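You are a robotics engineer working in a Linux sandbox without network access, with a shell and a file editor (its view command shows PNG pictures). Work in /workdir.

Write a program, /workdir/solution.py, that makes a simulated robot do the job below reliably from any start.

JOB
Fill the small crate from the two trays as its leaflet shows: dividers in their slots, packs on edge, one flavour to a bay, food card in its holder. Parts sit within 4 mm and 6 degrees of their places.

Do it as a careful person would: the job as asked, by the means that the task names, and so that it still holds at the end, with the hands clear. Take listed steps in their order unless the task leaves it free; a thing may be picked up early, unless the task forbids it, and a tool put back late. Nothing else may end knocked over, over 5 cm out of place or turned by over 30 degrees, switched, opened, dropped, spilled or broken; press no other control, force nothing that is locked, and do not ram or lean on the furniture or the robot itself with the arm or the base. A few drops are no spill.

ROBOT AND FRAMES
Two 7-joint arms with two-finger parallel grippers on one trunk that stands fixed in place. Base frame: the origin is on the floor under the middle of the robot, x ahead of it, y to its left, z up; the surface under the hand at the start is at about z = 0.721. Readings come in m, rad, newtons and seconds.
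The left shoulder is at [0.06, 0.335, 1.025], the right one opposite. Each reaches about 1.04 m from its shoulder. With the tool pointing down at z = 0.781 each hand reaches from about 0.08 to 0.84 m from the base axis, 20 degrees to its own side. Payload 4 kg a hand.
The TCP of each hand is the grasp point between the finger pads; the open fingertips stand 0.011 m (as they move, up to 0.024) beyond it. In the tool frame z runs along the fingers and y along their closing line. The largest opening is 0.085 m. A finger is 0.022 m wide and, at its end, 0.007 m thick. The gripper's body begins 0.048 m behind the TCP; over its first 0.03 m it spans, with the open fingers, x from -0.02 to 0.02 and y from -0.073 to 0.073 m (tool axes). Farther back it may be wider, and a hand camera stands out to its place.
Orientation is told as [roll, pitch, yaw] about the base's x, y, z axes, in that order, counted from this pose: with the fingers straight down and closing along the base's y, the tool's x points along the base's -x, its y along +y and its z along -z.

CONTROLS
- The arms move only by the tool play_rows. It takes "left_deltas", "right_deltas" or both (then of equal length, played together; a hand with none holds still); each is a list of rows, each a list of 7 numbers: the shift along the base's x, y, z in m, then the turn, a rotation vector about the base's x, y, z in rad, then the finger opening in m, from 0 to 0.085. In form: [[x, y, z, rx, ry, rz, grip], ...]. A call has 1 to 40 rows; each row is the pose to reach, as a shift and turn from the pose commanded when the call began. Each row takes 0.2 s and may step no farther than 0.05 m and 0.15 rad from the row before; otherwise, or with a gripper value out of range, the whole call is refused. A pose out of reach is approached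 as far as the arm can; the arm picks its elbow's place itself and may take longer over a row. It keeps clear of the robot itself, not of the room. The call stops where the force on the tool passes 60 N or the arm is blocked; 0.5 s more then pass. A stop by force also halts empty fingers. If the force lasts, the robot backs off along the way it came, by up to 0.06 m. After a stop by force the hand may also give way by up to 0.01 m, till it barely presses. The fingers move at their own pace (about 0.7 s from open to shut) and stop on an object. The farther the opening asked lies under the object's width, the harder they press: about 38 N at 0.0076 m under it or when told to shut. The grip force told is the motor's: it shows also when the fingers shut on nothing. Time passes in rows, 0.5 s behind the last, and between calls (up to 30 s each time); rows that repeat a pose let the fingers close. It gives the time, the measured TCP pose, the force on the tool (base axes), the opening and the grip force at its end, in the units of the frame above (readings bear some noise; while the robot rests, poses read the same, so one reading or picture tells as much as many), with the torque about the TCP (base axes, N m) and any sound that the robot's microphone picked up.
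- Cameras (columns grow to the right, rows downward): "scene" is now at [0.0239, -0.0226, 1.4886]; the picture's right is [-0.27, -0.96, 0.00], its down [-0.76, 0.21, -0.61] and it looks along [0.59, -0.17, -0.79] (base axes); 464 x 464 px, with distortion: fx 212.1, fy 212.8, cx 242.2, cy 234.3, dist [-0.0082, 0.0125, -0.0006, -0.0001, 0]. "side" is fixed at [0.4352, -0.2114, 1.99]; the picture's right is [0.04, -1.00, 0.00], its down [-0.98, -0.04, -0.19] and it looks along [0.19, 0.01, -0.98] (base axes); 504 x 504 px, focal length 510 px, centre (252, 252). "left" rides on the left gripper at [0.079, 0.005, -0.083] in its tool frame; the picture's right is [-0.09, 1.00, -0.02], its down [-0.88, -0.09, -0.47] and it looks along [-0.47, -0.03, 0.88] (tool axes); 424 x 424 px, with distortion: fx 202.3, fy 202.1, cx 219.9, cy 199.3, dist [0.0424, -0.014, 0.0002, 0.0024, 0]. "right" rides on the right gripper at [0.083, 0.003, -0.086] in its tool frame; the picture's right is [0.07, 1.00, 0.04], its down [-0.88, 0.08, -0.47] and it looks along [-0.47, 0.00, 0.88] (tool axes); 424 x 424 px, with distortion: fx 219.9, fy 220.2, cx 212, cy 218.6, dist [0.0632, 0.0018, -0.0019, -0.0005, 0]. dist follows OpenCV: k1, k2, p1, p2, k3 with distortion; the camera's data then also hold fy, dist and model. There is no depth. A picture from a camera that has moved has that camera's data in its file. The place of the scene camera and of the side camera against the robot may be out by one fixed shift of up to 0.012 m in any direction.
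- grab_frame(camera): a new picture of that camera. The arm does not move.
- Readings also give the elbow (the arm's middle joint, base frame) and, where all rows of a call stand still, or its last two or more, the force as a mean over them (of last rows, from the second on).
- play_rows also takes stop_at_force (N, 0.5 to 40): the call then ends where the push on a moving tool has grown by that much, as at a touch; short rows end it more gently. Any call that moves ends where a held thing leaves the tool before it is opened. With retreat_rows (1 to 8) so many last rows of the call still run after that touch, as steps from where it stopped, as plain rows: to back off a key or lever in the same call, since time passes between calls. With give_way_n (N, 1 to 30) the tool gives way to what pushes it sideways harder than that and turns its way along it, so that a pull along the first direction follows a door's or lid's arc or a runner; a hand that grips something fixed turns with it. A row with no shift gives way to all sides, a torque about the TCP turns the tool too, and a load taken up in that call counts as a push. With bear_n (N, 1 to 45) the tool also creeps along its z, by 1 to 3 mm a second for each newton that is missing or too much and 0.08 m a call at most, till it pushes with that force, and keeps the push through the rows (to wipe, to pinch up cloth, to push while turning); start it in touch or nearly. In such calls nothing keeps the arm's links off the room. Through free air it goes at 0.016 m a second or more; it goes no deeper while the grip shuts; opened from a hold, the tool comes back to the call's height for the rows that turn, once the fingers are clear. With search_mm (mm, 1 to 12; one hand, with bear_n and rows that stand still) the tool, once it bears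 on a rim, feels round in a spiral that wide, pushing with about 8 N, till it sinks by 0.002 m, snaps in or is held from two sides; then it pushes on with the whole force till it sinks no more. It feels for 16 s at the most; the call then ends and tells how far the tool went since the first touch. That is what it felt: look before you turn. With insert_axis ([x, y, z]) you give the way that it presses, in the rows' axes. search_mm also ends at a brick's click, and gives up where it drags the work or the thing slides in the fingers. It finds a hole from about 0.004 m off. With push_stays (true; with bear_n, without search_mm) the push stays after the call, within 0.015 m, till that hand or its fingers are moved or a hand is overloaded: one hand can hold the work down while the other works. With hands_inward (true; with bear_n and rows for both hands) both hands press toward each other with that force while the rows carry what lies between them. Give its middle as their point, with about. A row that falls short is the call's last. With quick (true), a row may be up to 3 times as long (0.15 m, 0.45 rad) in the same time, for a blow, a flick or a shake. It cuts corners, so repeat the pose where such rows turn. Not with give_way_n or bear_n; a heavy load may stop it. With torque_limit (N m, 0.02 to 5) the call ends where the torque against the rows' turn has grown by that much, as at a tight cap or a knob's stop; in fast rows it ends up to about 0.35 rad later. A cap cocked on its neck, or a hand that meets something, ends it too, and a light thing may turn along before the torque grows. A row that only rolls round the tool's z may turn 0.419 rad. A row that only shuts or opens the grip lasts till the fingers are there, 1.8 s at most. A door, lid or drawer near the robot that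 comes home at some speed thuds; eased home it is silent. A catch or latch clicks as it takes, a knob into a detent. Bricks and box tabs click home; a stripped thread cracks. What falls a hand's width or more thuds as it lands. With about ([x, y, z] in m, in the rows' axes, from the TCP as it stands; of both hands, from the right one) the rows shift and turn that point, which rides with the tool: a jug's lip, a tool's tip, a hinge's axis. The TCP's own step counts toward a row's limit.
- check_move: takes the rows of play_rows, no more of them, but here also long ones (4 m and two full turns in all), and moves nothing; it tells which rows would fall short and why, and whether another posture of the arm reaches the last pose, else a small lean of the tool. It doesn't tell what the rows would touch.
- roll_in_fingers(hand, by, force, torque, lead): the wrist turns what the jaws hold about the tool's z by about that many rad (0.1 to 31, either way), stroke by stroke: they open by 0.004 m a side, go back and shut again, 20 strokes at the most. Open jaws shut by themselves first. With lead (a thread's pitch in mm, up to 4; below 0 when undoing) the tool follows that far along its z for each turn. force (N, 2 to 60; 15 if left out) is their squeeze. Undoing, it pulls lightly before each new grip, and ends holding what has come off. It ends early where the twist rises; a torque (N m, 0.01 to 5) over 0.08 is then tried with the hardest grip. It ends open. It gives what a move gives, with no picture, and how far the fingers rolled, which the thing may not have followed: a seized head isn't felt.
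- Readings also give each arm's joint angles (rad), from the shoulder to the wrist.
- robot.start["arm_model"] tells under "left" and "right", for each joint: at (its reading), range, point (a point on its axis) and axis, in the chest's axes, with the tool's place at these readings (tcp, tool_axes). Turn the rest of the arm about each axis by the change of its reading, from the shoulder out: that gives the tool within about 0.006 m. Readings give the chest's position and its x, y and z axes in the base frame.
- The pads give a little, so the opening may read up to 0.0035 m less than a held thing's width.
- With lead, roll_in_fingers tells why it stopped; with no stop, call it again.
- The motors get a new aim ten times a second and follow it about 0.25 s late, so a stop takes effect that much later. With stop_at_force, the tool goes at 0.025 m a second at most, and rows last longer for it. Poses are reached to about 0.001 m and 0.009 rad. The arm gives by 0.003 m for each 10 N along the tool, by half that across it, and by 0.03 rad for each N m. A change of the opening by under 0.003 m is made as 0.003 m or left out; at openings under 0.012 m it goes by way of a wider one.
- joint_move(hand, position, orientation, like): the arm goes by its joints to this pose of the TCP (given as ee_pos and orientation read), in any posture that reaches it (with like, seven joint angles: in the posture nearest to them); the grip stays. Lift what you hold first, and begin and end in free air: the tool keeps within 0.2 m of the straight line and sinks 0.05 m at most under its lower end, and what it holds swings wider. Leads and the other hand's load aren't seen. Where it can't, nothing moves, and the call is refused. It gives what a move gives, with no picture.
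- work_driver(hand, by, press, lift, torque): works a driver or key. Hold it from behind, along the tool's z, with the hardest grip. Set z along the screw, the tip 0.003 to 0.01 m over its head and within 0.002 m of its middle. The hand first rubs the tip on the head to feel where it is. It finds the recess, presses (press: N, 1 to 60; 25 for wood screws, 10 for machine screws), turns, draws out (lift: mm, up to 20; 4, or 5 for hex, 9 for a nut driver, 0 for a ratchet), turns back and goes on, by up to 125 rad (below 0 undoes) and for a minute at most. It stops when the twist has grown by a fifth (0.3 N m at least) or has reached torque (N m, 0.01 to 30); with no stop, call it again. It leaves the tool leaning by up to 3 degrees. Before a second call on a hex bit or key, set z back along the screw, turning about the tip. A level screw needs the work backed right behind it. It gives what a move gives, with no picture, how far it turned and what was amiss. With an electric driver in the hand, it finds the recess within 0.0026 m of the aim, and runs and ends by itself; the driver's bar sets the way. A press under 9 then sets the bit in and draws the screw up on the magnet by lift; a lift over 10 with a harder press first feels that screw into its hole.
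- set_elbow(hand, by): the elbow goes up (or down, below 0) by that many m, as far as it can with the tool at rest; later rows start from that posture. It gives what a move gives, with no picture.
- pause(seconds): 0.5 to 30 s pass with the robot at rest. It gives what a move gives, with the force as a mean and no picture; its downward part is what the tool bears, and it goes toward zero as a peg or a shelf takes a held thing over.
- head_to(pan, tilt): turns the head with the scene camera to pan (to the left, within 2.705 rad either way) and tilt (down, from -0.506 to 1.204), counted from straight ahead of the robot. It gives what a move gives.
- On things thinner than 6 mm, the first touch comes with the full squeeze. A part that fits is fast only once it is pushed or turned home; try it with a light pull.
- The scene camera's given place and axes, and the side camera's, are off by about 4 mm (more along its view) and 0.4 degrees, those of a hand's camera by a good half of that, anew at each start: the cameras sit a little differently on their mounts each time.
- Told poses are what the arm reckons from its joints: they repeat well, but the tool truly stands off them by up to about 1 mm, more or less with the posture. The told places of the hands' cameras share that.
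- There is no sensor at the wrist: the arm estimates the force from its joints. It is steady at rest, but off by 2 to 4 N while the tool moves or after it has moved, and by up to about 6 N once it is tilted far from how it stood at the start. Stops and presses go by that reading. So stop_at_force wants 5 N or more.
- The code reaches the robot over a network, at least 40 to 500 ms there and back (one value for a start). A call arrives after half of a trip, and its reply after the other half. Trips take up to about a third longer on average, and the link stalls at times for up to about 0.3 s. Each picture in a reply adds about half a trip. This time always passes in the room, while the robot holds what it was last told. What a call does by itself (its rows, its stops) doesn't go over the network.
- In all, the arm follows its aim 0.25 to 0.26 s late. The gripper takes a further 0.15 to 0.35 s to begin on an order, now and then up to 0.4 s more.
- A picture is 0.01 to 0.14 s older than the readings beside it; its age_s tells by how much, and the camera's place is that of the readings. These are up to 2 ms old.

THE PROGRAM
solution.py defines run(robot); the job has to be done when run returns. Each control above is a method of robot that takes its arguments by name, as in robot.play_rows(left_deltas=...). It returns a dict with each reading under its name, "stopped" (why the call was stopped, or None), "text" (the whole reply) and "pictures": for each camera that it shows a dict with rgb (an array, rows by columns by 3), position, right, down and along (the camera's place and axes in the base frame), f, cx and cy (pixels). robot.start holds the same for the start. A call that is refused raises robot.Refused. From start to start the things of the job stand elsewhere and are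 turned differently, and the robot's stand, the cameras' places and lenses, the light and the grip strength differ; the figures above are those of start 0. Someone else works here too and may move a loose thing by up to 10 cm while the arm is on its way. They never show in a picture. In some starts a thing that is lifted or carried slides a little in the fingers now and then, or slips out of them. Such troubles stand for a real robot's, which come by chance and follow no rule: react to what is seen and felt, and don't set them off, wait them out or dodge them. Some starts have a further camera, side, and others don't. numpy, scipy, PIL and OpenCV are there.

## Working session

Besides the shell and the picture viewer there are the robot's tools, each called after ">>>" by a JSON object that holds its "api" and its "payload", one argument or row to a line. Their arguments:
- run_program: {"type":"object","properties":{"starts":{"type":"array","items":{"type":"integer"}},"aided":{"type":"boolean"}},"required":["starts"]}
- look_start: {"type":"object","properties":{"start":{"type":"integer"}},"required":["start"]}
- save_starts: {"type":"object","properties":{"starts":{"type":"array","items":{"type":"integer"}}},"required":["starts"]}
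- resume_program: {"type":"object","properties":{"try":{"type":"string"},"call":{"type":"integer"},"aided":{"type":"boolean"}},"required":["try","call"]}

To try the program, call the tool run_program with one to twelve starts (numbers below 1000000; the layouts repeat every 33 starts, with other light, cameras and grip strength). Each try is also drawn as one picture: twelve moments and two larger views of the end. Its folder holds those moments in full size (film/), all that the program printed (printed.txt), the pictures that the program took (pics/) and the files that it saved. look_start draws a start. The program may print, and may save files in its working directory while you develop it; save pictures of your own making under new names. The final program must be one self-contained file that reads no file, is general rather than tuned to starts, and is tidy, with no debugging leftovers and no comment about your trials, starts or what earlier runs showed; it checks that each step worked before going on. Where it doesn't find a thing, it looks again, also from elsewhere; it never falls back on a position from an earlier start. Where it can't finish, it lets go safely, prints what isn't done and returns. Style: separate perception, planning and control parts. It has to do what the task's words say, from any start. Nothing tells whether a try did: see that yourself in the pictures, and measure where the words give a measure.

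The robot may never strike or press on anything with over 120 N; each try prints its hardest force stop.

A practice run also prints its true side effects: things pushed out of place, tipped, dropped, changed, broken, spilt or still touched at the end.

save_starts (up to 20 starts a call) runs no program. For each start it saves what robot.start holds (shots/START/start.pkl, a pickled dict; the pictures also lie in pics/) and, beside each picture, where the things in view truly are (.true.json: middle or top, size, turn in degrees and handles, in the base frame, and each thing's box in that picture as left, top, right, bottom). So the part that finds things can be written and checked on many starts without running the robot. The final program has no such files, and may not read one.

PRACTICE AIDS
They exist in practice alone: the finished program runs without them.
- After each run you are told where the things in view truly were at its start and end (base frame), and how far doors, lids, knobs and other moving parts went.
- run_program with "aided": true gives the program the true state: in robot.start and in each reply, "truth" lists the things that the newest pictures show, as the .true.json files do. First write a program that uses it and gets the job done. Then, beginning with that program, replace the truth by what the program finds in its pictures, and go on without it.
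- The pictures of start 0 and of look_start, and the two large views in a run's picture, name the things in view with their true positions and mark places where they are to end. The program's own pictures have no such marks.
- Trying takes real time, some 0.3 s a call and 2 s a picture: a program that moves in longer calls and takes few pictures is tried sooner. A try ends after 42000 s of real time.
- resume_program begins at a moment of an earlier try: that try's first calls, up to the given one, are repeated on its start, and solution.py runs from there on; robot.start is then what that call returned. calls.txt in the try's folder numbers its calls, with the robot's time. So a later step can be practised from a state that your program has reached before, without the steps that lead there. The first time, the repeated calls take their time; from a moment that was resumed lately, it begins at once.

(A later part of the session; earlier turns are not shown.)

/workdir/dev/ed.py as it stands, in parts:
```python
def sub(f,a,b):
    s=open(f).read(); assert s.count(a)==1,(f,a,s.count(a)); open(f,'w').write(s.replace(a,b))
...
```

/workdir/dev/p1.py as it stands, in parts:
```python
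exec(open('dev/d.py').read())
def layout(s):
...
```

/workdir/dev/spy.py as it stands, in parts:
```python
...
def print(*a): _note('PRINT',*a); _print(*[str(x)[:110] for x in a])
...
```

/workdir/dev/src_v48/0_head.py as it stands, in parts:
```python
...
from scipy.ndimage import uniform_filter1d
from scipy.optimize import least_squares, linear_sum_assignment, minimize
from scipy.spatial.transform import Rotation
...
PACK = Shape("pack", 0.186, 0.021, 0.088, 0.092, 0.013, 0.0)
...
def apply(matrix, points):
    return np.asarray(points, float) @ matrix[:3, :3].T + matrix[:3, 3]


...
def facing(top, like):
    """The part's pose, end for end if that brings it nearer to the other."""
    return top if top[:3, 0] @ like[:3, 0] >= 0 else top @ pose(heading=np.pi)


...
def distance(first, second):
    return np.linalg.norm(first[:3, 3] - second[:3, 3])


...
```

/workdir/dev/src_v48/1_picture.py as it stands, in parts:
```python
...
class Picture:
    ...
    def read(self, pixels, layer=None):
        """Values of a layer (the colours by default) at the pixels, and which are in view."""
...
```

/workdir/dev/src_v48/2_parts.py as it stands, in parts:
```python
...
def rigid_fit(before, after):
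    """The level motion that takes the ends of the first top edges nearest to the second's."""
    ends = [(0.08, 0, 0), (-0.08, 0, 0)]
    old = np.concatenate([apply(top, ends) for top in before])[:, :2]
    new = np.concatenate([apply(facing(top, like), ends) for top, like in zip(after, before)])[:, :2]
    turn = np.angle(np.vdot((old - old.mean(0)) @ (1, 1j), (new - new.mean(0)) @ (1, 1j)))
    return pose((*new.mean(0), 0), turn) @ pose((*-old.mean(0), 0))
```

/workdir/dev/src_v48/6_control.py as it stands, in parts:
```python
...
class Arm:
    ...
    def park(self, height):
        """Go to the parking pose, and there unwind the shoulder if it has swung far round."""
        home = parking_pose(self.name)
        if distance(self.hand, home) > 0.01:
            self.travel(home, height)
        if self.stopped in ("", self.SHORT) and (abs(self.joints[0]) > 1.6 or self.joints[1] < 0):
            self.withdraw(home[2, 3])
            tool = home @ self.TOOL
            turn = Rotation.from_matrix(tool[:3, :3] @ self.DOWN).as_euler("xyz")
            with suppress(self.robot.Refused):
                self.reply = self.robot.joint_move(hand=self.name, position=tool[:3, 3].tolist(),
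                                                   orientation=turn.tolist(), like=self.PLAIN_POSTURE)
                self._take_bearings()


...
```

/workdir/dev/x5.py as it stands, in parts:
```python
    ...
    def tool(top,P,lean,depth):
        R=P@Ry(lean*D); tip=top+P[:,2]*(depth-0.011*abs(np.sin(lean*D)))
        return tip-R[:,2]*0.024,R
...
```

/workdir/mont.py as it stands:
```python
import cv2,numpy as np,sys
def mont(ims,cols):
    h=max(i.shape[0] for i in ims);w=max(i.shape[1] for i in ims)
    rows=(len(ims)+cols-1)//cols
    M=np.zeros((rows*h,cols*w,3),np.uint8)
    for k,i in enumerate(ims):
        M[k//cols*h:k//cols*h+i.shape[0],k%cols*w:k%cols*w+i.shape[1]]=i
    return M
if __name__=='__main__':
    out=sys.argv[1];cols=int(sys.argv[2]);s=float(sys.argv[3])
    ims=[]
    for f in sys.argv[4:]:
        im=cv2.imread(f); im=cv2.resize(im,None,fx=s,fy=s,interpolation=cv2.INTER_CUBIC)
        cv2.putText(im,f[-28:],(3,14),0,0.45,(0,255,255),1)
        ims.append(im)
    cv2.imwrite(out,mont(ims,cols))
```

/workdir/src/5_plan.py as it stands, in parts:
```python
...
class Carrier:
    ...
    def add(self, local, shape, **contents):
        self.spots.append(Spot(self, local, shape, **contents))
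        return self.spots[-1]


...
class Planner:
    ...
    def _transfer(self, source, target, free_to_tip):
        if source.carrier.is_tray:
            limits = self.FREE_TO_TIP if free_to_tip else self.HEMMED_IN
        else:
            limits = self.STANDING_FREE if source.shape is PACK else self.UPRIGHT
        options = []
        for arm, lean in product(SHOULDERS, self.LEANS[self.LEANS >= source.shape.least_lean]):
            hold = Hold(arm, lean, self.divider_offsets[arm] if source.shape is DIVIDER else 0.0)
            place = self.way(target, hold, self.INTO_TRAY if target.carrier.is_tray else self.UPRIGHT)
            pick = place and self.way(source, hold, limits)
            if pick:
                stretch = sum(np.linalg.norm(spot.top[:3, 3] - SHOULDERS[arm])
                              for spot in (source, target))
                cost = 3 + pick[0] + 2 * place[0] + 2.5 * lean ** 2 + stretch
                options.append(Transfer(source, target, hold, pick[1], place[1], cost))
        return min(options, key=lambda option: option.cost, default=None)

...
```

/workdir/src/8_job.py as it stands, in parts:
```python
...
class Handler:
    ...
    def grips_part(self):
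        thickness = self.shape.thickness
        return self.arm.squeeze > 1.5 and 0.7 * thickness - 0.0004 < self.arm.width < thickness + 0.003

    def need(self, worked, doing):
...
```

View /workdir/v/a.png

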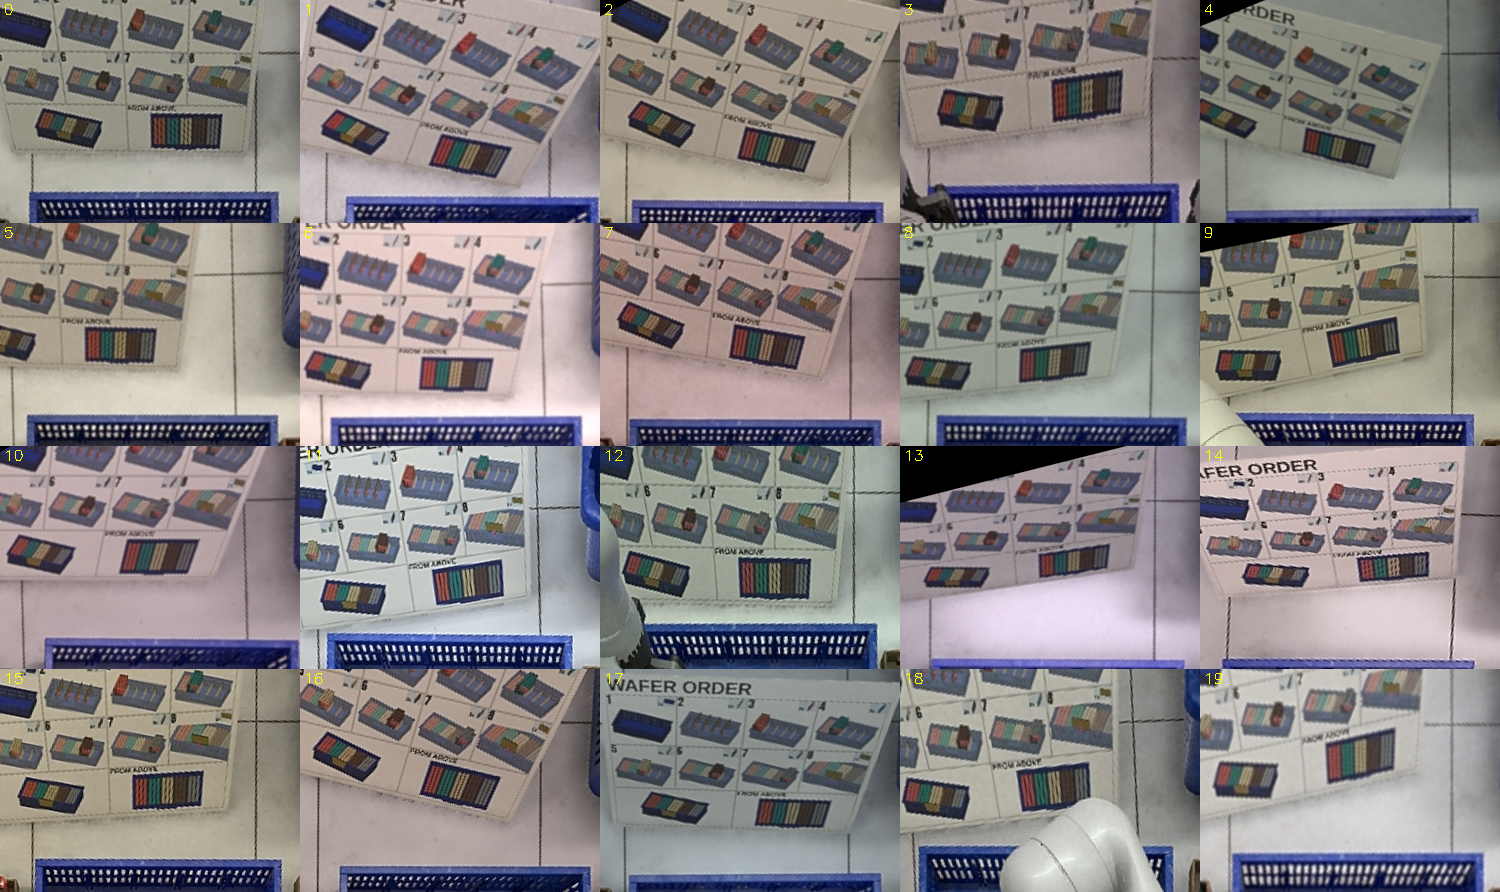

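```bash
cd /workdir && cat > dev/lint.py <<'E'
import ast,re,glob
s=''.join(open(f).read() for f in sorted(glob.glob('src/*.py'))); t=ast.parse(s)
names=set()
for n in ast.walk(t):
    if isinstance(n,(ast.FunctionDef,ast.ClassDef)): names.add(n.name)
    elif isinstance(n,(ast.Import,ast.ImportFrom)): names|={(a.asname or a.name) for a in n.names}
    elif isinstance(n,ast.Name) and isinstance(n.ctx,ast.Store): names.add(n.id)
    elif isinstance(n,ast.Attribute) and isinstance(n.ctx,ast.Store): names.add(n.attr)
    elif isinstance(n,ast.arg): names.add(n.arg)
print('once:',[n for n in names if len(re.findall(r'\b%s\b'%n,s))<2])
for f in sorted(glob.glob('src/*.py')):
    for i,l in enumerate(open(f),1):
        if len(l.rstrip('\n'))>100: print(f,i,l.rstrip())
E
python dev/lint.py
```

```text
once: ['run', 'linear_sum_assignment']
src/2_parts.py 269     new = np.concatenate([apply(facing(top, like), ends) for top, like in zip(after, before)])[:, :2]
src/5_plan.py 119             place = self.way(target, hold, self.INTO_TRAY if target.carrier.is_tray else self.UPRIGHT)
src/6_control.py 159                                                    orientation=turn.tolist(), like=self.PLAIN_POSTURE)
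src/7_survey.py 25             agreed = sum(spot.holds == pack.flavour and distance(motion @ spot.top, pack.top) < 0.012
src/8_job.py 42         return self.arm.squeeze > 1.5 and 0.7 * thickness - 0.0004 < self.arm.width < thickness + 0.003
```

```bash
cd /workdir && cat > /tmp/e.py <<'E'
exec(open('dev/ed.py').read())
sub('src/0_head.py',"least_squares, linear_sum_assignment, minimize","least_squares, minimize")
sub('src/2_parts.py','''    ends = [(0.08, 0, 0), (-0.08, 0, 0)]
    old = np.concatenate([apply(top, ends) for top in before])[:, :2]
    new = np.concatenate([apply(facing(top, like), ends) for top, like in zip(after, before)])[:, :2]
''','''    ends = [(0.08, 0, 0), (-0.08, 0, 0)]
    old, new = (np.concatenate([apply(top, ends)[:, :2] for top in tops])
                for tops in (before, map(facing, after, before)))
''')
sub('src/5_plan.py','''        if source.carrier.is_tray:
            limits = self.FREE_TO_TIP if free_to_tip else self.HEMMED_IN
        else:
            limits = self.STANDING_FREE if source.shape is PACK else self.UPRIGHT
''','''        if source.carrier.is_tray:
            taking = self.FREE_TO_TIP if free_to_tip else self.HEMMED_IN
        else:
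            taking = self.STANDING_FREE if source.shape is PACK else self.UPRIGHT
        setting = self.INTO_TRAY if target.carrier.is_tray else self.UPRIGHT
''')
sub('src/5_plan.py',"self.way(target, hold, self.INTO_TRAY if target.carrier.is_tray else self.UPRIGHT)","self.way(target, hold, setting)")
sub('src/5_plan.py',"self.way(source, hold, limits)","self.way(source, hold, taking)")
sub('src/6_control.py','''                self.reply = self.robot.joint_move(hand=self.name, position=tool[:3, 3].tolist(),
                                                   orientation=turn.tolist(), like=self.PLAIN_POSTURE)
''','''                self.reply = self.robot.joint_move(
                    hand=self.name, position=tool[:3, 3].tolist(), orientation=turn.tolist(),
                    like=self.PLAIN_POSTURE)
''')
sub('src/7_survey.py','''            agreed = sum(spot.holds == pack.flavour and distance(motion @ spot.top, pack.top) < 0.012
                         for spot, pack in product(known.spots, packs))
''','''            agreed = sum(distance(motion @ spot.top, pack.top) < 0.012 for spot, pack
                         in product(known.spots, packs) if spot.holds == pack.flavour)
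''')
sub('src/8_job.py','''        thickness = self.shape.thickness
        return self.arm.squeeze > 1.5 and 0.7 * thickness - 0.0004 < self.arm.width < thickness + 0.003
''','''        least, most = 0.7 * self.shape.thickness - 0.0004, self.shape.thickness + 0.003
        return self.arm.squeeze > 1.5 and least < self.arm.width < most
''')
E
python /tmp/e.py; python dev/lint.py; ./mk.sh final; tail -5 solution.py
```

```text
once: ['run']
1613 solution.py
    except (Trouble, robot.Refused) as trouble:
        print(f"Stopped: {trouble}")
    arms.park()
    undone = [place.name for place in bench.places if not place.holds]
    print(f"Not in place: {', '.join(undone)}." if undone else "The crate is filled.")
```

>>> {"api": "run_program", "payload": {
  "starts": [495,496,501,508,514,516,518,520,522,524,525,513]
}}

```text
start 495: the program ran to its end; ended at 1134 s after 418 calls; force stops 0; side effects: none; picture: runs/050_start495/film.png
truly, at the start (base frame, m): small blue crate middle [0.759, -0.24, 0.771], turned -101.0 degrees; card divider middle [0.626, -0.105, 0.758], turned -101.0 degrees; card divider middle [0.585, -0.317, 0.758], turned 79.0 degrees; card divider middle [0.597, -0.099, 0.758], turned -101.0 degrees; card divider middle [0.556, -0.311, 0.758], turned 79.0 degrees; food card middle [0.545, -0.179, 0.762], turned 78.0 degrees; vanilla tray pack middle [0.638, 0.179, 0.769], turned -107.0 degrees; strawberry tray pack middle [0.676, 0.168, 0.769], turned -107.0 degrees; pandan tray pack middle [0.715, 0.156, 0.769], turned -107.0 degrees; chocolate tray pack middle [0.753, 0.144, 0.769], turned -107.0 degrees; strawberry tray pack middle [0.791, 0.132, 0.769], turned -107.0 degrees; orange tray pack middle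 [0.829, 0.121, 0.769], turned -107.0 degrees; vanilla tray pack middle [0.726, -0.583, 0.769], turned -102.0 degrees; pandan tray pack middle [0.686, -0.575, 0.769], turned -102.0 degrees; chocolate tray pack middle [0.868, 0.11, 0.769], turned 73.0 degrees; pandan tray pack middle [0.53, -0.542, 0.769], turned 79.0 degrees
truly, at the end (base frame, m): small blue crate middle [0.76, -0.24, 0.771], turned -101.0 degrees; card divider middle [0.742, -0.356, 0.756], turned 169.0 degrees; card divider middle [0.771, -0.203, 0.756], turned -11.0 degrees; card divider middle [0.756, -0.28, 0.756], turned 169.0 degrees; card divider middle [0.786, -0.126, 0.756], turned -11.0 degrees; food card middle [0.649, -0.22, 0.808], turned 79.0 degrees; vanilla tray pack middle [0.76, -0.266, 0.769], turned 169.0 degrees; strawberry tray pack middle [0.794, -0.088, 0.769], turned 169.0 degrees; pandan tray pack middle [0.775, -0.188, 0.769], turned 169.0 degrees; chocolate tray pack middle [0.755, -0.295, 0.769], turned 169.0 degrees; strawberry tray pack middle [0.789, -0.111, 0.769], turned 169.0 degrees; orange tray pack middle [0.735, -0.395, 0.769], turned -11.0 degrees; vanilla tray pack middle [0.764, -0.242, 0.769], turned -11.0 degrees; pandan tray pack middle [0.777, -0.164, 0.769], turned 169.0 degrees; chocolate tray pack middle [0.75, -0.318, 0.769], turned 169.0 degrees; pandan tray pack middle [0.784, -0.141, 0.769], turned -11.0 degrees
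chocolate pack 2: the pack slipped out while lifting
The crate is filled.

start 496: the program ran to its end; ended at 904 s after 371 calls; force stops 0; side effects: none; picture: runs/050_start496/film.png
truly, at the start (base frame, m): small blue crate middle [0.688, 0.147, 0.767], turned -77.0 degrees; card divider middle [0.488, 0.229, 0.754], turned -75.0 degrees; card divider middle [0.543, 0.02, 0.754], turned 105.0 degrees; card divider middle [0.46, 0.221, 0.754], turned -75.0 degrees; card divider middle [0.515, 0.012, 0.754], turned 105.0 degrees; food card middle [0.46, 0.109, 0.758], turned 105.0 degrees; vanilla tray pack middle [0.396, 0.478, 0.765], turned -84.0 degrees; strawberry tray pack middle [0.435, 0.482, 0.765], turned -84.0 degrees; pandan tray pack middle [0.475, 0.486, 0.765], turned -84.0 degrees; chocolate tray pack middle [0.515, 0.49, 0.765], turned -84.0 degrees; strawberry tray pack middle [0.555, 0.494, 0.765], turned -84.0 degrees; orange tray pack middle [0.595, 0.498, 0.765], turned -84.0 degrees; vanilla tray pack middle [0.784, -0.187, 0.765], turned 101.0 degrees; pandan tray pack middle [0.705, -0.204, 0.765], turned 101.0 degrees; chocolate tray pack middle [0.634, 0.502, 0.765], turned -83.0 degrees; pandan tray pack middle [0.674, 0.505, 0.765], turned 97.0 degrees
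truly, at the end (base frame, m): small blue crate middle [0.688, 0.147, 0.767], turned -77.0 degrees; card divider middle [0.684, 0.186, 0.752], turned -167.0 degrees; card divider middle [0.718, 0.033, 0.752], turned -167.0 degrees; card divider middle [0.667, 0.262, 0.752], turned -167.0 degrees; card divider middle [0.701, 0.11, 0.752], turned -167.0 degrees; food card middle [0.579, 0.121, 0.804], turned -77.0 degrees; vanilla tray pack middle [0.688, 0.171, 0.765], turned -167.0 degrees; strawberry tray pack middle [0.652, 0.324, 0.765], turned -167.0 degrees; pandan tray pack middle [0.67, 0.247, 0.765], turned -167.0 degrees; chocolate tray pack middle [0.705, 0.095, 0.765], turned -167.0 degrees; strawberry tray pack middle [0.658, 0.3, 0.765], turned -167.0 degrees; orange tray pack middle [0.731, -0.028, 0.765], turned -167.0 degrees; vanilla tray pack middle [0.698, 0.124, 0.765], turned 13.0 degrees; pandan tray pack middle [0.68, 0.2, 0.765], turned 13.0 degrees; chocolate tray pack middle [0.71, 0.072, 0.765], turned -167.0 degrees; pandan tray pack middle [0.676, 0.224, 0.765], turned 13.0 degrees
The crate is filled.

start 501: the program ran to its end; ended at 1080 s after 394 calls; force stops 0; side effects: none; picture: runs/050_start501/film.png
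truly, at the start (base frame, m): small blue crate middle [0.746, 0.112, 0.773], turned -82.0 degrees; card divider middle [0.555, 0.194, 0.76], turned -80.0 degrees; card divider middle [0.592, -0.019, 0.76], turned 100.0 degrees; card divider middle [0.527, 0.189, 0.76], turned -80.0 degrees; card divider middle [0.563, -0.024, 0.76], turned 100.0 degrees; food card middle [0.516, 0.078, 0.764], turned 100.0 degrees; vanilla tray pack middle [0.473, 0.42, 0.771], turned -80.0 degrees; strawberry tray pack middle [0.513, 0.427, 0.771], turned -80.0 degrees; pandan tray pack middle [0.552, 0.434, 0.771], turned -80.0 degrees; chocolate tray pack middle [0.591, 0.44, 0.771], turned -80.0 degrees; strawberry tray pack middle [0.631, 0.447, 0.771], turned -80.0 degrees; orange tray pack middle [0.67, 0.454, 0.771], turned -80.0 degrees; vanilla tray pack middle [0.749, 0.467, 0.771], turned -80.0 degrees; pandan tray pack middle [0.71, 0.461, 0.771], turned -80.0 degrees; chocolate tray pack middle [0.572, -0.252, 0.771], turned 98.0 degrees; pandan tray pack middle [0.651, -0.241, 0.771], turned -82.0 degrees
truly, at the end (base frame, m): small blue crate middle [0.746, 0.112, 0.773], turned -82.0 degrees; card divider middle [0.745, 0.151, 0.758], turned -171.0 degrees; card divider middle [0.768, -0.003, 0.758], turned 8.0 degrees; card divider middle [0.733, 0.228, 0.758], turned -172.0 degrees; card divider middle [0.756, 0.074, 0.758], turned -172.0 degrees; food card middle [0.635, 0.096, 0.81], turned -81.0 degrees; vanilla tray pack middle [0.748, 0.136, 0.771], turned -172.0 degrees; strawberry tray pack middle [0.724, 0.291, 0.771], turned -172.0 degrees; pandan tray pack middle [0.736, 0.214, 0.771], turned -171.0 degrees; chocolate tray pack middle [0.759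, 0.058, 0.771], turned -172.0 degrees; strawberry tray pack middle [0.728, 0.267, 0.771], turned -172.0 degrees; orange tray pack middle [0.773, -0.042, 0.771], turned -171.0 degrees; vanilla tray pack middle [0.751, 0.111, 0.771], turned -172.0 degrees; pandan tray pack middle [0.74, 0.189, 0.771], turned -172.0 degrees; chocolate tray pack middle [0.762, 0.035, 0.771], turned 9.0 degrees; pandan tray pack middle [0.741, 0.165, 0.771], turned 8.0 degrees
pandan pack 3: the pack slipped out while lifting
chocolate pack 3: the pack slipped out while lifting
The crate is filled.

start 508: the program ran to its end; ended at 925 s after 387 calls; force stops 0; side effects: none; picture: runs/050_start508/film.png
truly, at the start (base frame, m): small blue crate middle [0.745, -0.075, 0.765], turned -93.0 degrees; card divider middle [0.594, 0.042, 0.752], turned -93.0 degrees; card divider middle [0.582, -0.173, 0.752], turned 87.0 degrees; card divider middle [0.565, 0.044, 0.752], turned -93.0 degrees; card divider middle [0.553, -0.172, 0.752], turned 87.0 degrees; food card middle [0.541, -0.059, 0.756], turned 85.0 degrees; vanilla tray pack middle [0.567, 0.333, 0.763], turned -100.0 degrees; strawberry tray pack middle [0.607, 0.326, 0.763], turned -100.0 degrees; pandan tray pack middle [0.646, 0.32, 0.763], turned -100.0 degrees; chocolate tray pack middle [0.686, 0.313, 0.763], turned -100.0 degrees; strawberry tray pack middle [0.725, 0.306, 0.763], turned -100.0 degrees; orange tray pack middle [0.765, 0.3, 0.763], turned -100.0 degrees; vanilla tray pack middle [0.598, -0.405, 0.763], turned 87.0 degrees; pandan tray pack middle [0.638, -0.407, 0.763], turned 87.0 degrees; chocolate tray pack middle [0.518, -0.402, 0.763], turned 88.0 degrees; pandan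 tray pack middle [0.717, -0.41, 0.763], turned -92.0 degrees
truly, at the end (base frame, m): small blue crate middle [0.745, -0.075, 0.765], turned -93.0 degrees; card divider middle [0.743, -0.192, 0.75], turned 177.0 degrees; card divider middle [0.747, -0.114, 0.75], turned -3.0 degrees; card divider middle [0.756, 0.041, 0.75], turned 177.0 degrees; card divider middle [0.751, -0.036, 0.75], turned -3.0 degrees; food card middle [0.632, -0.068, 0.802], turned 86.0 degrees; vanilla tray pack middle [0.748, -0.099, 0.763], turned 177.0 degrees; strawberry tray pack middle [0.76, 0.105, 0.763], turned 176.0 degrees; pandan tray pack middle [0.755, 0.026, 0.763], turned 177.0 degrees; chocolate tray pack middle [0.742, -0.176, 0.763], turned 176.0 degrees; strawberry tray pack middle [0.759, 0.08, 0.763], turned 177.0 degrees; orange tray pack middle [0.74, -0.231, 0.763], turned 176.0 degrees; vanilla tray pack middle [0.75, -0.052, 0.763], turned -4.0 degrees; pandan tray pack middle [0.753, 0.002, 0.763], turned -3.0 degrees; chocolate tray pack middle [0.746, -0.129, 0.763], turned -3.0 degrees; pandan tray pack middle [0.752, -0.022, 0.763], turned 176.0 degrees
The crate is filled.

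start 514: the program ran to its end; ended at 992 s after 427 calls; force stops 0; side effects: none; picture: runs/050_start514/film.png
truly, at the start (base frame, m): small blue crate middle [0.766, -0.211, 0.762], turned -99.0 degrees; card divider middle [0.628, -0.08, 0.749], turned -99.0 degrees; card divider middle [0.594, -0.293, 0.749], turned 81.0 degrees; card divider middle [0.6, -0.075, 0.749], turned -99.0 degrees; card divider middle [0.566, -0.288, 0.749], turned 81.0 degrees; food card middle [0.564, -0.169, 0.753], turned 83.0 degrees; vanilla tray pack middle [0.624, 0.171, 0.76], turned -99.0 degrees; strawberry tray pack middle [0.664, 0.164, 0.76], turned -99.0 degrees; pandan tray pack middle [0.703, 0.158, 0.76], turned -99.0 degrees; chocolate tray pack middle [0.743, 0.151, 0.76], turned -99.0 degrees; strawberry tray pack middle [0.782, 0.145, 0.76], turned -99.0 degrees; orange tray pack middle [0.822, 0.138, 0.76], turned -99.0 degrees; vanilla tray pack middle [0.861, 0.131, 0.76], turned 81.0 degrees; pandan tray pack middle [0.9, 0.125, 0.76], turned 81.0 degrees; chocolate tray pack middle [0.543, -0.529, 0.76], turned 83.0 degrees; pandan tray pack middle [0.742, -0.552, 0.76], turned 83.0 degrees
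truly, at the end (base frame, m): small blue crate middle [0.766, -0.211, 0.762], turned -99.0 degrees; card divider middle [0.752, -0.327, 0.747], turned 171.0 degrees; card divider middle [0.777, -0.173, 0.747], turned -9.0 degrees; card divider middle [0.764, -0.25, 0.747], turned 171.0 degrees; card divider middle [0.79, -0.096, 0.747], turned -9.0 degrees; food card middle [0.655, -0.193, 0.799], turned 81.0 degrees; vanilla tray pack middle [0.771, -0.211, 0.76], turned 171.0 degrees; strawberry tray pack middle [0.795, -0.057, 0.76], turned 171.0 degrees; pandan tray pack middle [0.782, -0.134, 0.76], turned 171.0 degrees; chocolate tray pack middle [0.754, -0.313, 0.76], turned 170.0 degrees; strawberry tray pack middle [0.789, -0.081, 0.76], turned 170.0 degrees; orange tray pack middle [0.746, -0.365, 0.76], turned -9.0 degrees; vanilla tray pack middle [0.766, -0.235, 0.76], turned 171.0 degrees; pandan tray pack middle [0.779, -0.158, 0.76], turned -10.0 degrees; chocolate tray pack middle [0.762, -0.265, 0.76], turned -9.0 degrees; pandan tray pack middle [0.786, -0.111, 0.76], turned 170.0 degrees
The crate is filled.

start 516: the program ran to its end; ended at 1154 s after 448 calls; force stops 0; side effects: none; picture: runs/050_start516/film.png
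truly, at the start (base frame, m): small blue crate middle [0.756, -0.208, 0.76], turned -100.0 degrees; card divider middle [0.62, -0.075, 0.747], turned -100.0 degrees; card divider middle [0.583, -0.288, 0.747], turned 80.0 degrees; card divider middle [0.592, -0.07, 0.747], turned -100.0 degrees; card divider middle [0.555, -0.283, 0.747], turned 80.0 degrees; food card middle [0.537, -0.164, 0.751], turned 80.0 degrees; vanilla tray pack middle [0.635, 0.249, 0.758], turned -108.0 degrees; strawberry tray pack middle [0.673, 0.237, 0.758], turned -108.0 degrees; pandan tray pack middle [0.711, 0.225, 0.758], turned -108.0 degrees; chocolate tray pack middle [0.749, 0.212, 0.758], turned -108.0 degrees; strawberry tray pack middle [0.788, 0.2, 0.758], turned -108.0 degrees; orange tray pack middle [0.826, 0.188, 0.758], turned -108.0 degrees; vanilla tray pack middle [0.512, -0.502, 0.758], turned -101.0 degrees; pandan tray pack middle [0.902, 0.162, 0.758], turned 72.0 degrees; chocolate tray pack middle [0.629, -0.528, 0.758], turned -103.0 degrees; pandan tray pack middle [0.59, -0.52, 0.758], turned -103.0 degrees
truly, at the end (base frame, m): small blue crate middle [0.756, -0.208, 0.76], turned -100.0 degrees; card divider middle [0.74, -0.324, 0.745], turned 170.0 degrees; card divider middle [0.768, -0.17, 0.745], turned -10.0 degrees; card divider middle [0.754, -0.247, 0.745], turned 170.0 degrees; card divider middle [0.781, -0.094, 0.745], turned -10.0 degrees; food card middle [0.645, -0.188, 0.797], turned 80.0 degrees; vanilla tray pack middle [0.756, -0.232, 0.758], turned 170.0 degrees; strawberry tray pack middle [0.788, -0.055, 0.758], turned 170.0 degrees; pandan tray pack middle [0.774, -0.132, 0.758], turned 170.0 degrees; chocolate tray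 pack middle [0.743, -0.308, 0.758], turned 170.0 degrees; strawberry tray pack middle [0.784, -0.08, 0.758], turned 170.0 degrees; orange tray pack middle [0.734, -0.362, 0.758], turned -10.0 degrees; vanilla tray pack middle [0.765, -0.184, 0.758], turned 170.0 degrees; pandan tray pack middle [0.771, -0.156, 0.758], turned -10.0 degrees; chocolate tray pack middle [0.752, -0.263, 0.758], turned 170.0 degrees; pandan tray pack middle [0.779, -0.108, 0.758], turned 169.0 degrees
The crate is filled.

start 518: the program ran to its end; ended at 995 s after 393 calls; force stops 0; side effects: none; picture: runs/050_start518/film.png
truly, at the start (base frame, m): small blue crate middle [0.741, -0.221, 0.778], turned -97.0 degrees; card divider middle [0.587, -0.065, 0.765], turned -99.0 degrees; card divider middle [0.552, -0.278, 0.765], turned 81.0 degrees; card divider middle [0.558, -0.061, 0.765], turned -99.0 degrees; card divider middle [0.523, -0.274, 0.765], turned 81.0 degrees; food card middle [0.512, -0.163, 0.769], turned 81.0 degrees; vanilla tray pack middle [0.587, 0.191, 0.776], turned -104.0 degrees; strawberry tray pack middle [0.626, 0.181, 0.776], turned -104.0 degrees; pandan tray pack middle [0.665, 0.172, 0.776], turned -104.0 degrees; chocolate tray pack middle [0.704, 0.163, 0.776], turned -104.0 degrees; strawberry tray pack middle [0.742, 0.153, 0.776], turned -104.0 degrees; orange tray pack middle [0.781, 0.144, 0.776], turned -104.0 degrees; vanilla tray pack middle [0.859, 0.125, 0.776], turned 76.0 degrees; pandan tray pack middle [0.82, 0.134, 0.776], turned 76.0 degrees; chocolate tray pack middle [0.588, -0.531, 0.776], turned -106.0 degrees; pandan tray pack middle [0.473, -0.498, 0.776], turned 74.0 degrees
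truly, at the end (base frame, m): small blue crate middle [0.743, -0.222, 0.778], turned -97.0 degrees; card divider middle [0.734, -0.338, 0.763], turned 173.0 degrees; card divider middle [0.753, -0.184, 0.763], turned -7.0 degrees; card divider middle [0.744, -0.261, 0.763], turned 173.0 degrees; card divider middle [0.762, -0.106, 0.763], turned -7.0 degrees; food card middle [0.632, -0.208, 0.815], turned 83.0 degrees; vanilla tray pack middle [0.748, -0.222, 0.776], turned 173.0 degrees; strawberry tray pack middle [0.765, -0.067, 0.776], turned 173.0 degrees; pandan tray pack middle [0.758, -0.144, 0.776], turned 173.0 degrees; chocolate tray pack middle [0.735, -0.323, 0.776], turned 173.0 degrees; strawberry tray pack middle [0.764, -0.092, 0.776], turned -7.0 degrees; orange tray pack middle [0.725, -0.402, 0.776], turned 173.0 degrees; vanilla tray pack middle [0.743, -0.247, 0.776], turned 173.0 degrees; pandan tray pack middle [0.754, -0.168, 0.776], turned -7.0 degrees; chocolate tray pack middle [0.739, -0.301, 0.776], turned 173.0 degrees; pandan tray pack middle [0.761, -0.12, 0.776], turned -7.0 degrees
vanilla pack 1: the pack slipped out while lifting
The crate is filled.

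start 520: the program ran to its end; ended at 969 s after 371 calls; force stops 0; side effects: none; picture: runs/050_start520/film.png
truly, at the start (base frame, m): small blue crate middle [0.65, -0.005, 0.763], turned -82.0 degrees; card divider middle [0.479, 0.079, 0.75], turned -82.0 degrees; card divider middle [0.51, -0.134, 0.75], turned 98.0 degrees; card divider middle [0.45, 0.075, 0.75], turned -82.0 degrees; card divider middle [0.481, -0.139, 0.75], turned 98.0 degrees; food card middle [0.437, -0.036, 0.754], turned 98.0 degrees; vanilla tray pack middle [0.403, 0.308, 0.761], turned -82.0 degrees; strawberry tray pack middle [0.442, 0.314, 0.761], turned -82.0 degrees; pandan tray pack middle [0.482, 0.319, 0.761], turned -82.0 degrees; chocolate tray pack middle [0.522, 0.325, 0.761], turned -82.0 degrees; strawberry tray pack middle [0.561, 0.331, 0.761], turned -82.0 degrees; orange tray pack middle [0.601, 0.336, 0.761], turned -82.0 degrees; vanilla tray pack middle [0.498, -0.361, 0.761], turned 95.0 degrees; pandan tray pack middle [0.737, -0.335, 0.761], turned 95.0 degrees; chocolate tray pack middle [0.64, 0.342, 0.761], turned 99.0 degrees; pandan tray pack middle [0.538, -0.357, 0.761], turned 96.0 degrees
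truly, at the end (base frame, m): small blue crate middle [0.65, -0.006, 0.763], turned -82.0 degrees; card divider middle [0.648, 0.032, 0.748], turned 8.0 degrees; card divider middle [0.671, -0.122, 0.748], turned 8.0 degrees; card divider middle [0.638, 0.11, 0.748], turned 8.0 degrees; card divider middle [0.661, -0.044, 0.748], turned 8.0 degrees; food card middle [0.539, -0.023, 0.8], turned 98.0 degrees; vanilla tray pack middle [0.652, 0.017, 0.761], turned -172.0 degrees; strawberry tray pack middle [0.63, 0.173, 0.761], turned -172.0 degrees; pandan tray pack middle [0.64, 0.094, 0.761], turned -172.0 degrees; chocolate tray pack middle [0.665, -0.082, 0.761], turned -173.0 degrees; strawberry tray pack middle [0.633, 0.148, 0.761], turned -172.0 degrees; orange tray pack middle [0.675, -0.159, 0.761], turned -172.0 degrees; vanilla tray pack middle [0.655, -0.007, 0.761], turned 8.0 degrees; pandan tray pack middle [0.648, 0.048, 0.761], turned 8.0 degrees; chocolate tray pack middle [0.668, -0.107, 0.761], turned 8.0 degrees; pandan tray pack middle [0.644, 0.071, 0.761], turned 8.0 degrees
The crate is filled.

start 522: the program ran to its end; ended at 993 s after 370 calls; force stops 0; side effects: none; picture: runs/050_start522/film.png
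truly, at the start (base frame, m): small blue crate middle [0.672, -0.096, 0.768], turned -97.0 degrees; card divider middle [0.528, 0.043, 0.755], turned -97.0 degrees; card divider middle [0.501, -0.171, 0.755], turned 83.0 degrees; card divider middle [0.499, 0.046, 0.755], turned -97.0 degrees; card divider middle [0.472, -0.168, 0.755], turned 83.0 degrees; food card middle [0.457, -0.057, 0.759], turned 83.0 degrees; vanilla tray pack middle [0.519, 0.309, 0.766], turned -98.0 degrees; strawberry tray pack middle [0.559, 0.304, 0.766], turned -98.0 degrees; pandan tray pack middle [0.598, 0.299, 0.766], turned -98.0 degrees; chocolate tray pack middle [0.638, 0.293, 0.766], turned -98.0 degrees; strawberry tray pack middle [0.678, 0.288, 0.766], turned -98.0 degrees; orange tray pack middle [0.717, 0.282, 0.766], turned -98.0 degrees; vanilla tray pack middle [0.444, -0.393, 0.766], turned 77.0 degrees; pandan tray pack middle [0.561, -0.417, 0.766], turned -103.0 degrees; chocolate tray pack middle [0.797, 0.271, 0.766], turned -97.0 degrees; pandan tray pack middle [0.639, -0.434, 0.766], turned 78.0 degrees
truly, at the end (base frame, m): small blue crate middle [0.673, -0.096, 0.768], turned -97.0 degrees; card divider middle [0.663, -0.213, 0.753], turned 173.0 degrees; card divider middle [0.682, -0.059, 0.753], turned -7.0 degrees; card divider middle [0.673, -0.136, 0.753], turned 173.0 degrees; card divider middle [0.692, 0.019, 0.753], turned -7.0 degrees; food card middle [0.561, -0.084, 0.805], turned 83.0 degrees; vanilla tray pack middle [0.674, -0.121, 0.766], turned 173.0 degrees; strawberry tray pack middle [0.7, 0.082, 0.766], turned 173.0 degrees; pandan tray pack middle [0.687, -0.02, 0.766], turned 173.0 degrees; chocolate tray pack middle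 [0.668, -0.175, 0.766], turned 173.0 degrees; strawberry tray pack middle [0.696, 0.058, 0.766], turned 173.0 degrees; orange tray pack middle [0.655, -0.276, 0.766], turned 173.0 degrees; vanilla tray pack middle [0.68, -0.073, 0.766], turned -7.0 degrees; pandan tray pack middle [0.689, 0.004, 0.766], turned 173.0 degrees; chocolate tray pack middle [0.665, -0.199, 0.766], turned 173.0 degrees; pandan tray pack middle [0.683, -0.043, 0.766], turned -7.0 degrees
The crate is filled.

start 524: the program ran to its end; ended at 1066 s after 406 calls; force stops 0; side effects: none; picture: runs/050_start524/film.png
truly, at the start (base frame, m): small blue crate middle [0.696, 0.149, 0.763], turned -81.0 degrees; card divider middle [0.523, 0.229, 0.75], turned -81.0 degrees; card divider middle [0.559, 0.016, 0.75], turned 99.0 degrees; card divider middle [0.495, 0.225, 0.75], turned -81.0 degrees; card divider middle [0.53, 0.012, 0.75], turned 99.0 degrees; food card middle [0.484, 0.113, 0.754], turned 99.0 degrees; vanilla tray pack middle [0.442, 0.456, 0.761], turned -81.0 degrees; strawberry tray pack middle [0.481, 0.463, 0.761], turned -81.0 degrees; pandan tray pack middle [0.521, 0.469, 0.761], turned -81.0 degrees; chocolate tray pack middle [0.56, 0.476, 0.761], turned -81.0 degrees; strawberry tray pack middle [0.6, 0.482, 0.761], turned -81.0 degrees; orange tray pack middle [0.639, 0.489, 0.761], turned -81.0 degrees; vanilla tray pack middle [0.674, -0.195, 0.761], turned -80.0 degrees; pandan tray pack middle [0.679, 0.496, 0.761], turned -81.0 degrees; chocolate tray pack middle [0.595, -0.208, 0.761], turned 99.0 degrees; pandan tray pack middle [0.555, -0.215, 0.761], turned 99.0 degrees
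truly, at the end (base frame, m): small blue crate middle [0.696, 0.149, 0.763], turned -81.0 degrees; card divider middle [0.694, 0.189, 0.748], turned -171.0 degrees; card divider middle [0.72, 0.034, 0.748], turned 9.0 degrees; card divider middle [0.682, 0.266, 0.748], turned -171.0 degrees; card divider middle [0.707, 0.112, 0.748], turned -171.0 degrees; food card middle [0.586, 0.13, 0.8], turned -81.0 degrees; vanilla tray pack middle [0.696, 0.174, 0.761], turned -170.0 degrees; strawberry tray pack middle [0.671, 0.328, 0.761], turned -171.0 degrees; pandan tray pack middle [0.682, 0.249, 0.761], turned -170.0 degrees; chocolate tray pack middle [0.708, 0.096, 0.761], turned -171.0 degrees; strawberry tray pack middle [0.674, 0.304, 0.761], turned -171.0 degrees; orange tray pack middle [0.722, 0.02, 0.761], turned -170.0 degrees; vanilla tray pack middle [0.701, 0.149, 0.761], turned -171.0 degrees; pandan tray pack middle [0.688, 0.226, 0.761], turned -170.0 degrees; chocolate tray pack middle [0.718, 0.048, 0.761], turned 9.0 degrees; pandan tray pack middle [0.692, 0.203, 0.761], turned -171.0 degrees
The crate is filled.

start 525: the program ran to its end; ended at 931 s after 390 calls; force stops 0; side effects: none; picture: runs/050_start525/film.png
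truly, at the start (base frame, m): small blue crate middle [0.669, -0.187, 0.778], turned -98.0 degrees; card divider middle [0.527, -0.062, 0.765], turned -98.0 degrees; card divider middle [0.497, -0.276, 0.765], turned 82.0 degrees; card divider middle [0.498, -0.058, 0.765], turned -98.0 degrees; card divider middle [0.469, -0.272, 0.765], turned 82.0 degrees; food card middle [0.455, -0.161, 0.769], turned 82.0 degrees; vanilla tray pack middle [0.516, 0.194, 0.776], turned -100.0 degrees; strawberry tray pack middle [0.556, 0.187, 0.776], turned -100.0 degrees; pandan tray pack middle [0.595, 0.18, 0.776], turned -100.0 degrees; chocolate tray pack middle [0.634, 0.172, 0.776], turned -100.0 degrees; strawberry tray pack middle [0.674, 0.165, 0.776], turned -100.0 degrees; orange tray pack middle [0.713, 0.158, 0.776], turned -100.0 degrees; vanilla tray pack middle [0.648, -0.555, 0.776], turned -104.0 degrees; pandan tray pack middle [0.57, -0.538, 0.776], turned -101.0 degrees; chocolate tray pack middle [0.687, -0.564, 0.776], turned 78.0 degrees; pandan tray pack middle [0.452, -0.513, 0.776], turned -102.0 degrees
truly, at the end (base frame, m): small blue crate middle [0.67, -0.187, 0.778], turned -98.0 degrees; card divider middle [0.658, -0.303, 0.763], turned 172.0 degrees; card divider middle [0.68, -0.149, 0.763], turned -8.0 degrees; card divider middle [0.668, -0.226, 0.763], turned 172.0 degrees; card divider middle [0.691, -0.072, 0.763], turned -8.0 degrees; food card middle [0.559, -0.171, 0.815], turned 82.0 degrees; vanilla tray pack middle [0.67, -0.211, 0.776], turned 172.0 degrees; strawberry tray pack middle [0.694, -0.033, 0.776], turned 172.0 degrees; pandan tray pack middle [0.681, -0.134, 0.776], turned 172.0 degrees; chocolate tray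 pack middle [0.658, -0.288, 0.776], turned 172.0 degrees; strawberry tray pack middle [0.692, -0.058, 0.776], turned 172.0 degrees; orange tray pack middle [0.655, -0.319, 0.776], turned 172.0 degrees; vanilla tray pack middle [0.673, -0.188, 0.776], turned 172.0 degrees; pandan tray pack middle [0.684, -0.111, 0.776], turned 172.0 degrees; chocolate tray pack middle [0.664, -0.265, 0.776], turned -8.0 degrees; pandan tray pack middle [0.687, -0.087, 0.776], turned 172.0 degrees
orange pack 2: the pack slipped out while lifting
The crate is filled.

start 513: the program ran to its end; ended at 922 s after 371 calls; force stops 0; side effects: none; picture: runs/050_start513/film.png
truly, at the start (base frame, m): small blue crate middle [0.657, -0.039, 0.775], turned -88.0 degrees; card divider middle [0.477, 0.058, 0.762], turned -87.0 degrees; card divider middle [0.49, -0.157, 0.762], turned 93.0 degrees; card divider middle [0.448, 0.056, 0.762], turned -87.0 degrees; card divider middle [0.461, -0.159, 0.762], turned 93.0 degrees; food card middle [0.426, -0.053, 0.766], turned 93.0 degrees; vanilla tray pack middle [0.412, 0.295, 0.773], turned -82.0 degrees; strawberry tray pack middle [0.452, 0.3, 0.773], turned -82.0 degrees; pandan tray pack middle [0.491, 0.306, 0.773], turned -82.0 degrees; chocolate tray pack middle [0.531, 0.311, 0.773], turned -82.0 degrees; strawberry tray pack middle [0.571, 0.317, 0.773], turned -82.0 degrees; orange tray pack middle [0.61, 0.322, 0.773], turned -82.0 degrees; vanilla tray pack middle [0.611, -0.385, 0.773], turned -89.0 degrees; pandan tray pack middle [0.731, -0.385, 0.773], turned -89.0 degrees; chocolate tray pack middle [0.531, -0.385, 0.773], turned -90.0 degrees; pandan tray pack middle [0.571, -0.385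, 0.773], turned 90.0 degrees
truly, at the end (base frame, m): small blue crate middle [0.657, -0.039, 0.775], turned -88.0 degrees; card divider middle [0.665, -0.155, 0.76], turned -178.0 degrees; card divider middle [0.663, -0.077, 0.76], turned 2.0 degrees; card divider middle [0.657, 0.078, 0.76], turned 2.0 degrees; card divider middle [0.66, 0.001, 0.76], turned 2.0 degrees; food card middle [0.544, -0.043, 0.812], turned 92.0 degrees; vanilla tray pack middle [0.659, -0.014, 0.773], turned -178.0 degrees; strawberry tray pack middle [0.654, 0.142, 0.773], turned -178.0 degrees; pandan tray pack middle [0.656, 0.063, 0.773], turned -178.0 degrees; chocolate tray pack middle [0.662, -0.116, 0.773], turned -178.0 degrees; strawberry tray pack middle [0.655, 0.118, 0.773], turned -178.0 degrees; orange tray pack middle [0.665, -0.194, 0.773], turned -178.0 degrees; vanilla tray pack middle [0.662, -0.039, 0.773], turned -178.0 degrees; pandan tray pack middle [0.659, 0.016, 0.773], turned -178.0 degrees; chocolate tray pack middle [0.662, -0.091, 0.773], turned -178.0 degrees; pandan tray pack middle [0.659, 0.039, 0.773], turned 2.0 degrees
The crate is filled.
```

```bash
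cd /workdir && cp -r src dev/src_v50 && cp solution.py dev/solution_v50.py && ls runs/050_start524 runs/050_start524/film; ls runs/050_start524/pics | tail -8; grep -l "truly" -r runs/050_start524 --include=*.txt --include=*.json; df -h /workdir | tail -1
```

```text
runs/050_start524:
calls.txt
film
film.png
pics
printed.txt
solution.py

runs/050_start524/film:
00_0s.png
01_37s.png
02_65s.png
03_138s.png
04_202s.png
05_255s.png
06_362s.png
07_453s.png
08_623s.png
09_856s.png
10_950s.png
11_1066s.png
447_left.json
447_left.png
450_right.json
450_right.png
454_left.json
454_left.png
456_left.json
456_left.png
/dev/vda        252G   12G   70G  15% /
```

```bash
cd /workdir && cat > dev/meas.py <<'E'
import sys,numpy as np
K='DDDDFvspcsovpcp'; B=dict(s=156,p=78,v=0,c=-78,o=-156)
for line in sys.stdin:
    s,rest=line.split(':'); A=np.array([[float(x) for x in t.split()] for t in rest.split(',')]); h=A[0,2]+90; c,n=np.cos(np.radians(h)),np.sin(np.radians(h))
    E=[];T=[]
    for k,a in zip(K,A[1:]):
        d=a[:2]-A[0,:2]; x,y=c*d[0]+n*d[1]-4,-n*d[0]+c*d[1]
        P=[(0,v) for v in(117,39,-39,-117)] if k=='D' else [(-116.5,0)] if k=='F' else [(0,B[k]+j*24.3) for j in(-1,0,1)]
        E.append(min(np.hypot(x-p,y-q) for p,q in P)); T.append(abs((a[2]-h+45)%90-45))
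    print(s,len(E),'worst %.1f mm (%s), %d deg'%(max(E),K[np.argmax(E)],max(T)))
E
python dev/meas.py <<'E'
495:760 -240 -101,742 -356 169,771 -203 -11,756 -280 169,786 -126 -11,649 -220 79,760 -266 169,794 -88 169,775 -188 169,755 -295 169,789 -111 169,735 -395 -11,764 -242 -11,777 -164 169,750 -318 169,784 -141 -11
496:688 147 -77,684 186 -167,718 33 -167,667 262 -167,701 110 -167,579 121 -77,688 171 -167,652 324 -167,670 247 -167,705 95 -167,658 300 -167,731 -28 -167,698 124 13,680 200 13,710 72 -167,676 224 13
501:746 112 -82,745 151 -171,768 -3 8,733 228 -172,756 74 -172,635 96 -81,748 136 -172,724 291 -172,736 214 -171,759 58 -172,728 267 -172,773 -42 -171,751 111 -172,740 189 -172,762 35 9,741 165 8
508:745 -75 -93,743 -192 177,747 -114 -3,756 41 177,751 -36 -3,632 -68 86,748 -99 177,760 105 176,755 26 177,742 -176 176,759 80 177,740 -231 176,750 -52 -4,753 2 -3,746 -129 -3,752 -22 176
514:766 -211 -99,752 -327 171,777 -173 -9,764 -250 171,790 -96 -9,655 -193 81,771 -211 171,795 -57 171,782 -134 171,754 -313 170,789 -81 170,746 -365 -9,766 -235 171,779 -158 -10,762 -265 -9,786 -111 170
516:756 -208 -100,740 -324 170,768 -170 -10,754 -247 170,781 -94 -10,645 -188 80,756 -232 170,788 -55 170,774 -132 170,743 -308 170,784 -80 170,734 -362 -10,765 -184 170,771 -156 -10,752 -263 170,779 -108 169
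518:743 -222 -97,734 -338 173,753 -184 -7,744 -261 173,762 -106 -7,632 -208 83,748 -222 173,765 -67 173,758 -144 173,735 -323 173,764 -92 -7,725 -402 173,743 -247 173,754 -168 -7,739 -301 173,761 -120 -7
520:650 -6 -82,648 32 8,671 -122 8,638 110 8,661 -44 8,539 -23 98,652 17 -172,630 173 -172,640 94 -172,665 -82 -173,633 148 -172,675 -159 -172,655 -7 8,648 48 8,668 -107 8,644 71 8
522:673 -96 -97,663 -213 173,682 -59 -7,673 -136 173,692 19 -7,561 -84 83,674 -121 173,700 82 173,687 -20 173,668 -175 173,696 58 173,655 -276 173,680 -73 -7,689 4 173,665 -199 173,683 -43 -7
524:696 149 -81,694 189 -171,720 34 9,682 266 -171,707 112 -171,586 130 -81,696 174 -170,671 328 -171,682 249 -170,708 96 -171,674 304 -171,722 20 -170,701 149 -171,688 226 -170,718 48 9,692 203 -171
525:670 -187 -98,658 -303 172,680 -149 -8,668 -226 172,691 -72 -8,559 -171 82,670 -211 172,694 -33 172,681 -134 172,658 -288 172,692 -58 172,655 -319 172,673 -188 172,684 -111 172,664 -265 -8,687 -87 172
513:657 -39 -88,665 -155 -178,663 -77 2,657 78 2,660 1 2,544 -43 92,659 -14 -178,654 142 -178,656 63 -178,662 -116 -178,655 118 -178,665 -194 -178,662 -39 -178,659 16 -178,662 -91 -178,659 39 2
E
cat > /tmp/l.py <<'E'
exec(open('dev/d.py').read())
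ims=[]
for r in sorted(glob.glob('runs/050*')):
    im=cv2.imread(sorted(glob.glob(r+'/film/11_*'))[0]); print(im.shape,end=' ')
    s=im.shape[0]/464; im=im[int(90*s):int(290*s),int(70*s):int(400*s)]; im=cv2.resize(im,(528,320),interpolation=cv2.INTER_CUBIC); cv2.putText(im,r[-3:],(3,14),0,.5,(0,255,255),1); ims.append(im)
cv2.imwrite('v/a.png',mont(ims,3))
E
python /tmp/l.py
```

```text
495 15 worst 2.0 mm (c), 0 deg
496 15 worst 1.7 mm (v), 0 deg
501 15 worst 2.1 mm (c), 1 deg
508 15 worst 2.1 mm (c), 1 deg
514 15 worst 1.7 mm (D), 1 deg
516 15 worst 2.0 mm (c), 1 deg
518 15 worst 1.9 mm (c), 0 deg
520 15 worst 2.2 mm (v), 1 deg
522 15 worst 1.7 mm (F), 0 deg
524 15 worst 2.6 mm (p), 1 deg
525 15 worst 1.9 mm (c), 0 deg
513 15 worst 1.9 mm (c), 0 deg
(400, 640, 3) (400, 640, 3) (400, 640, 3) (400, 640, 3) (400, 640, 3) (400, 640, 3) (400, 640, 3) (400, 640, 3) (400, 640, 3) (400, 640, 3) (400, 640, 3) (400, 640, 3) 
```

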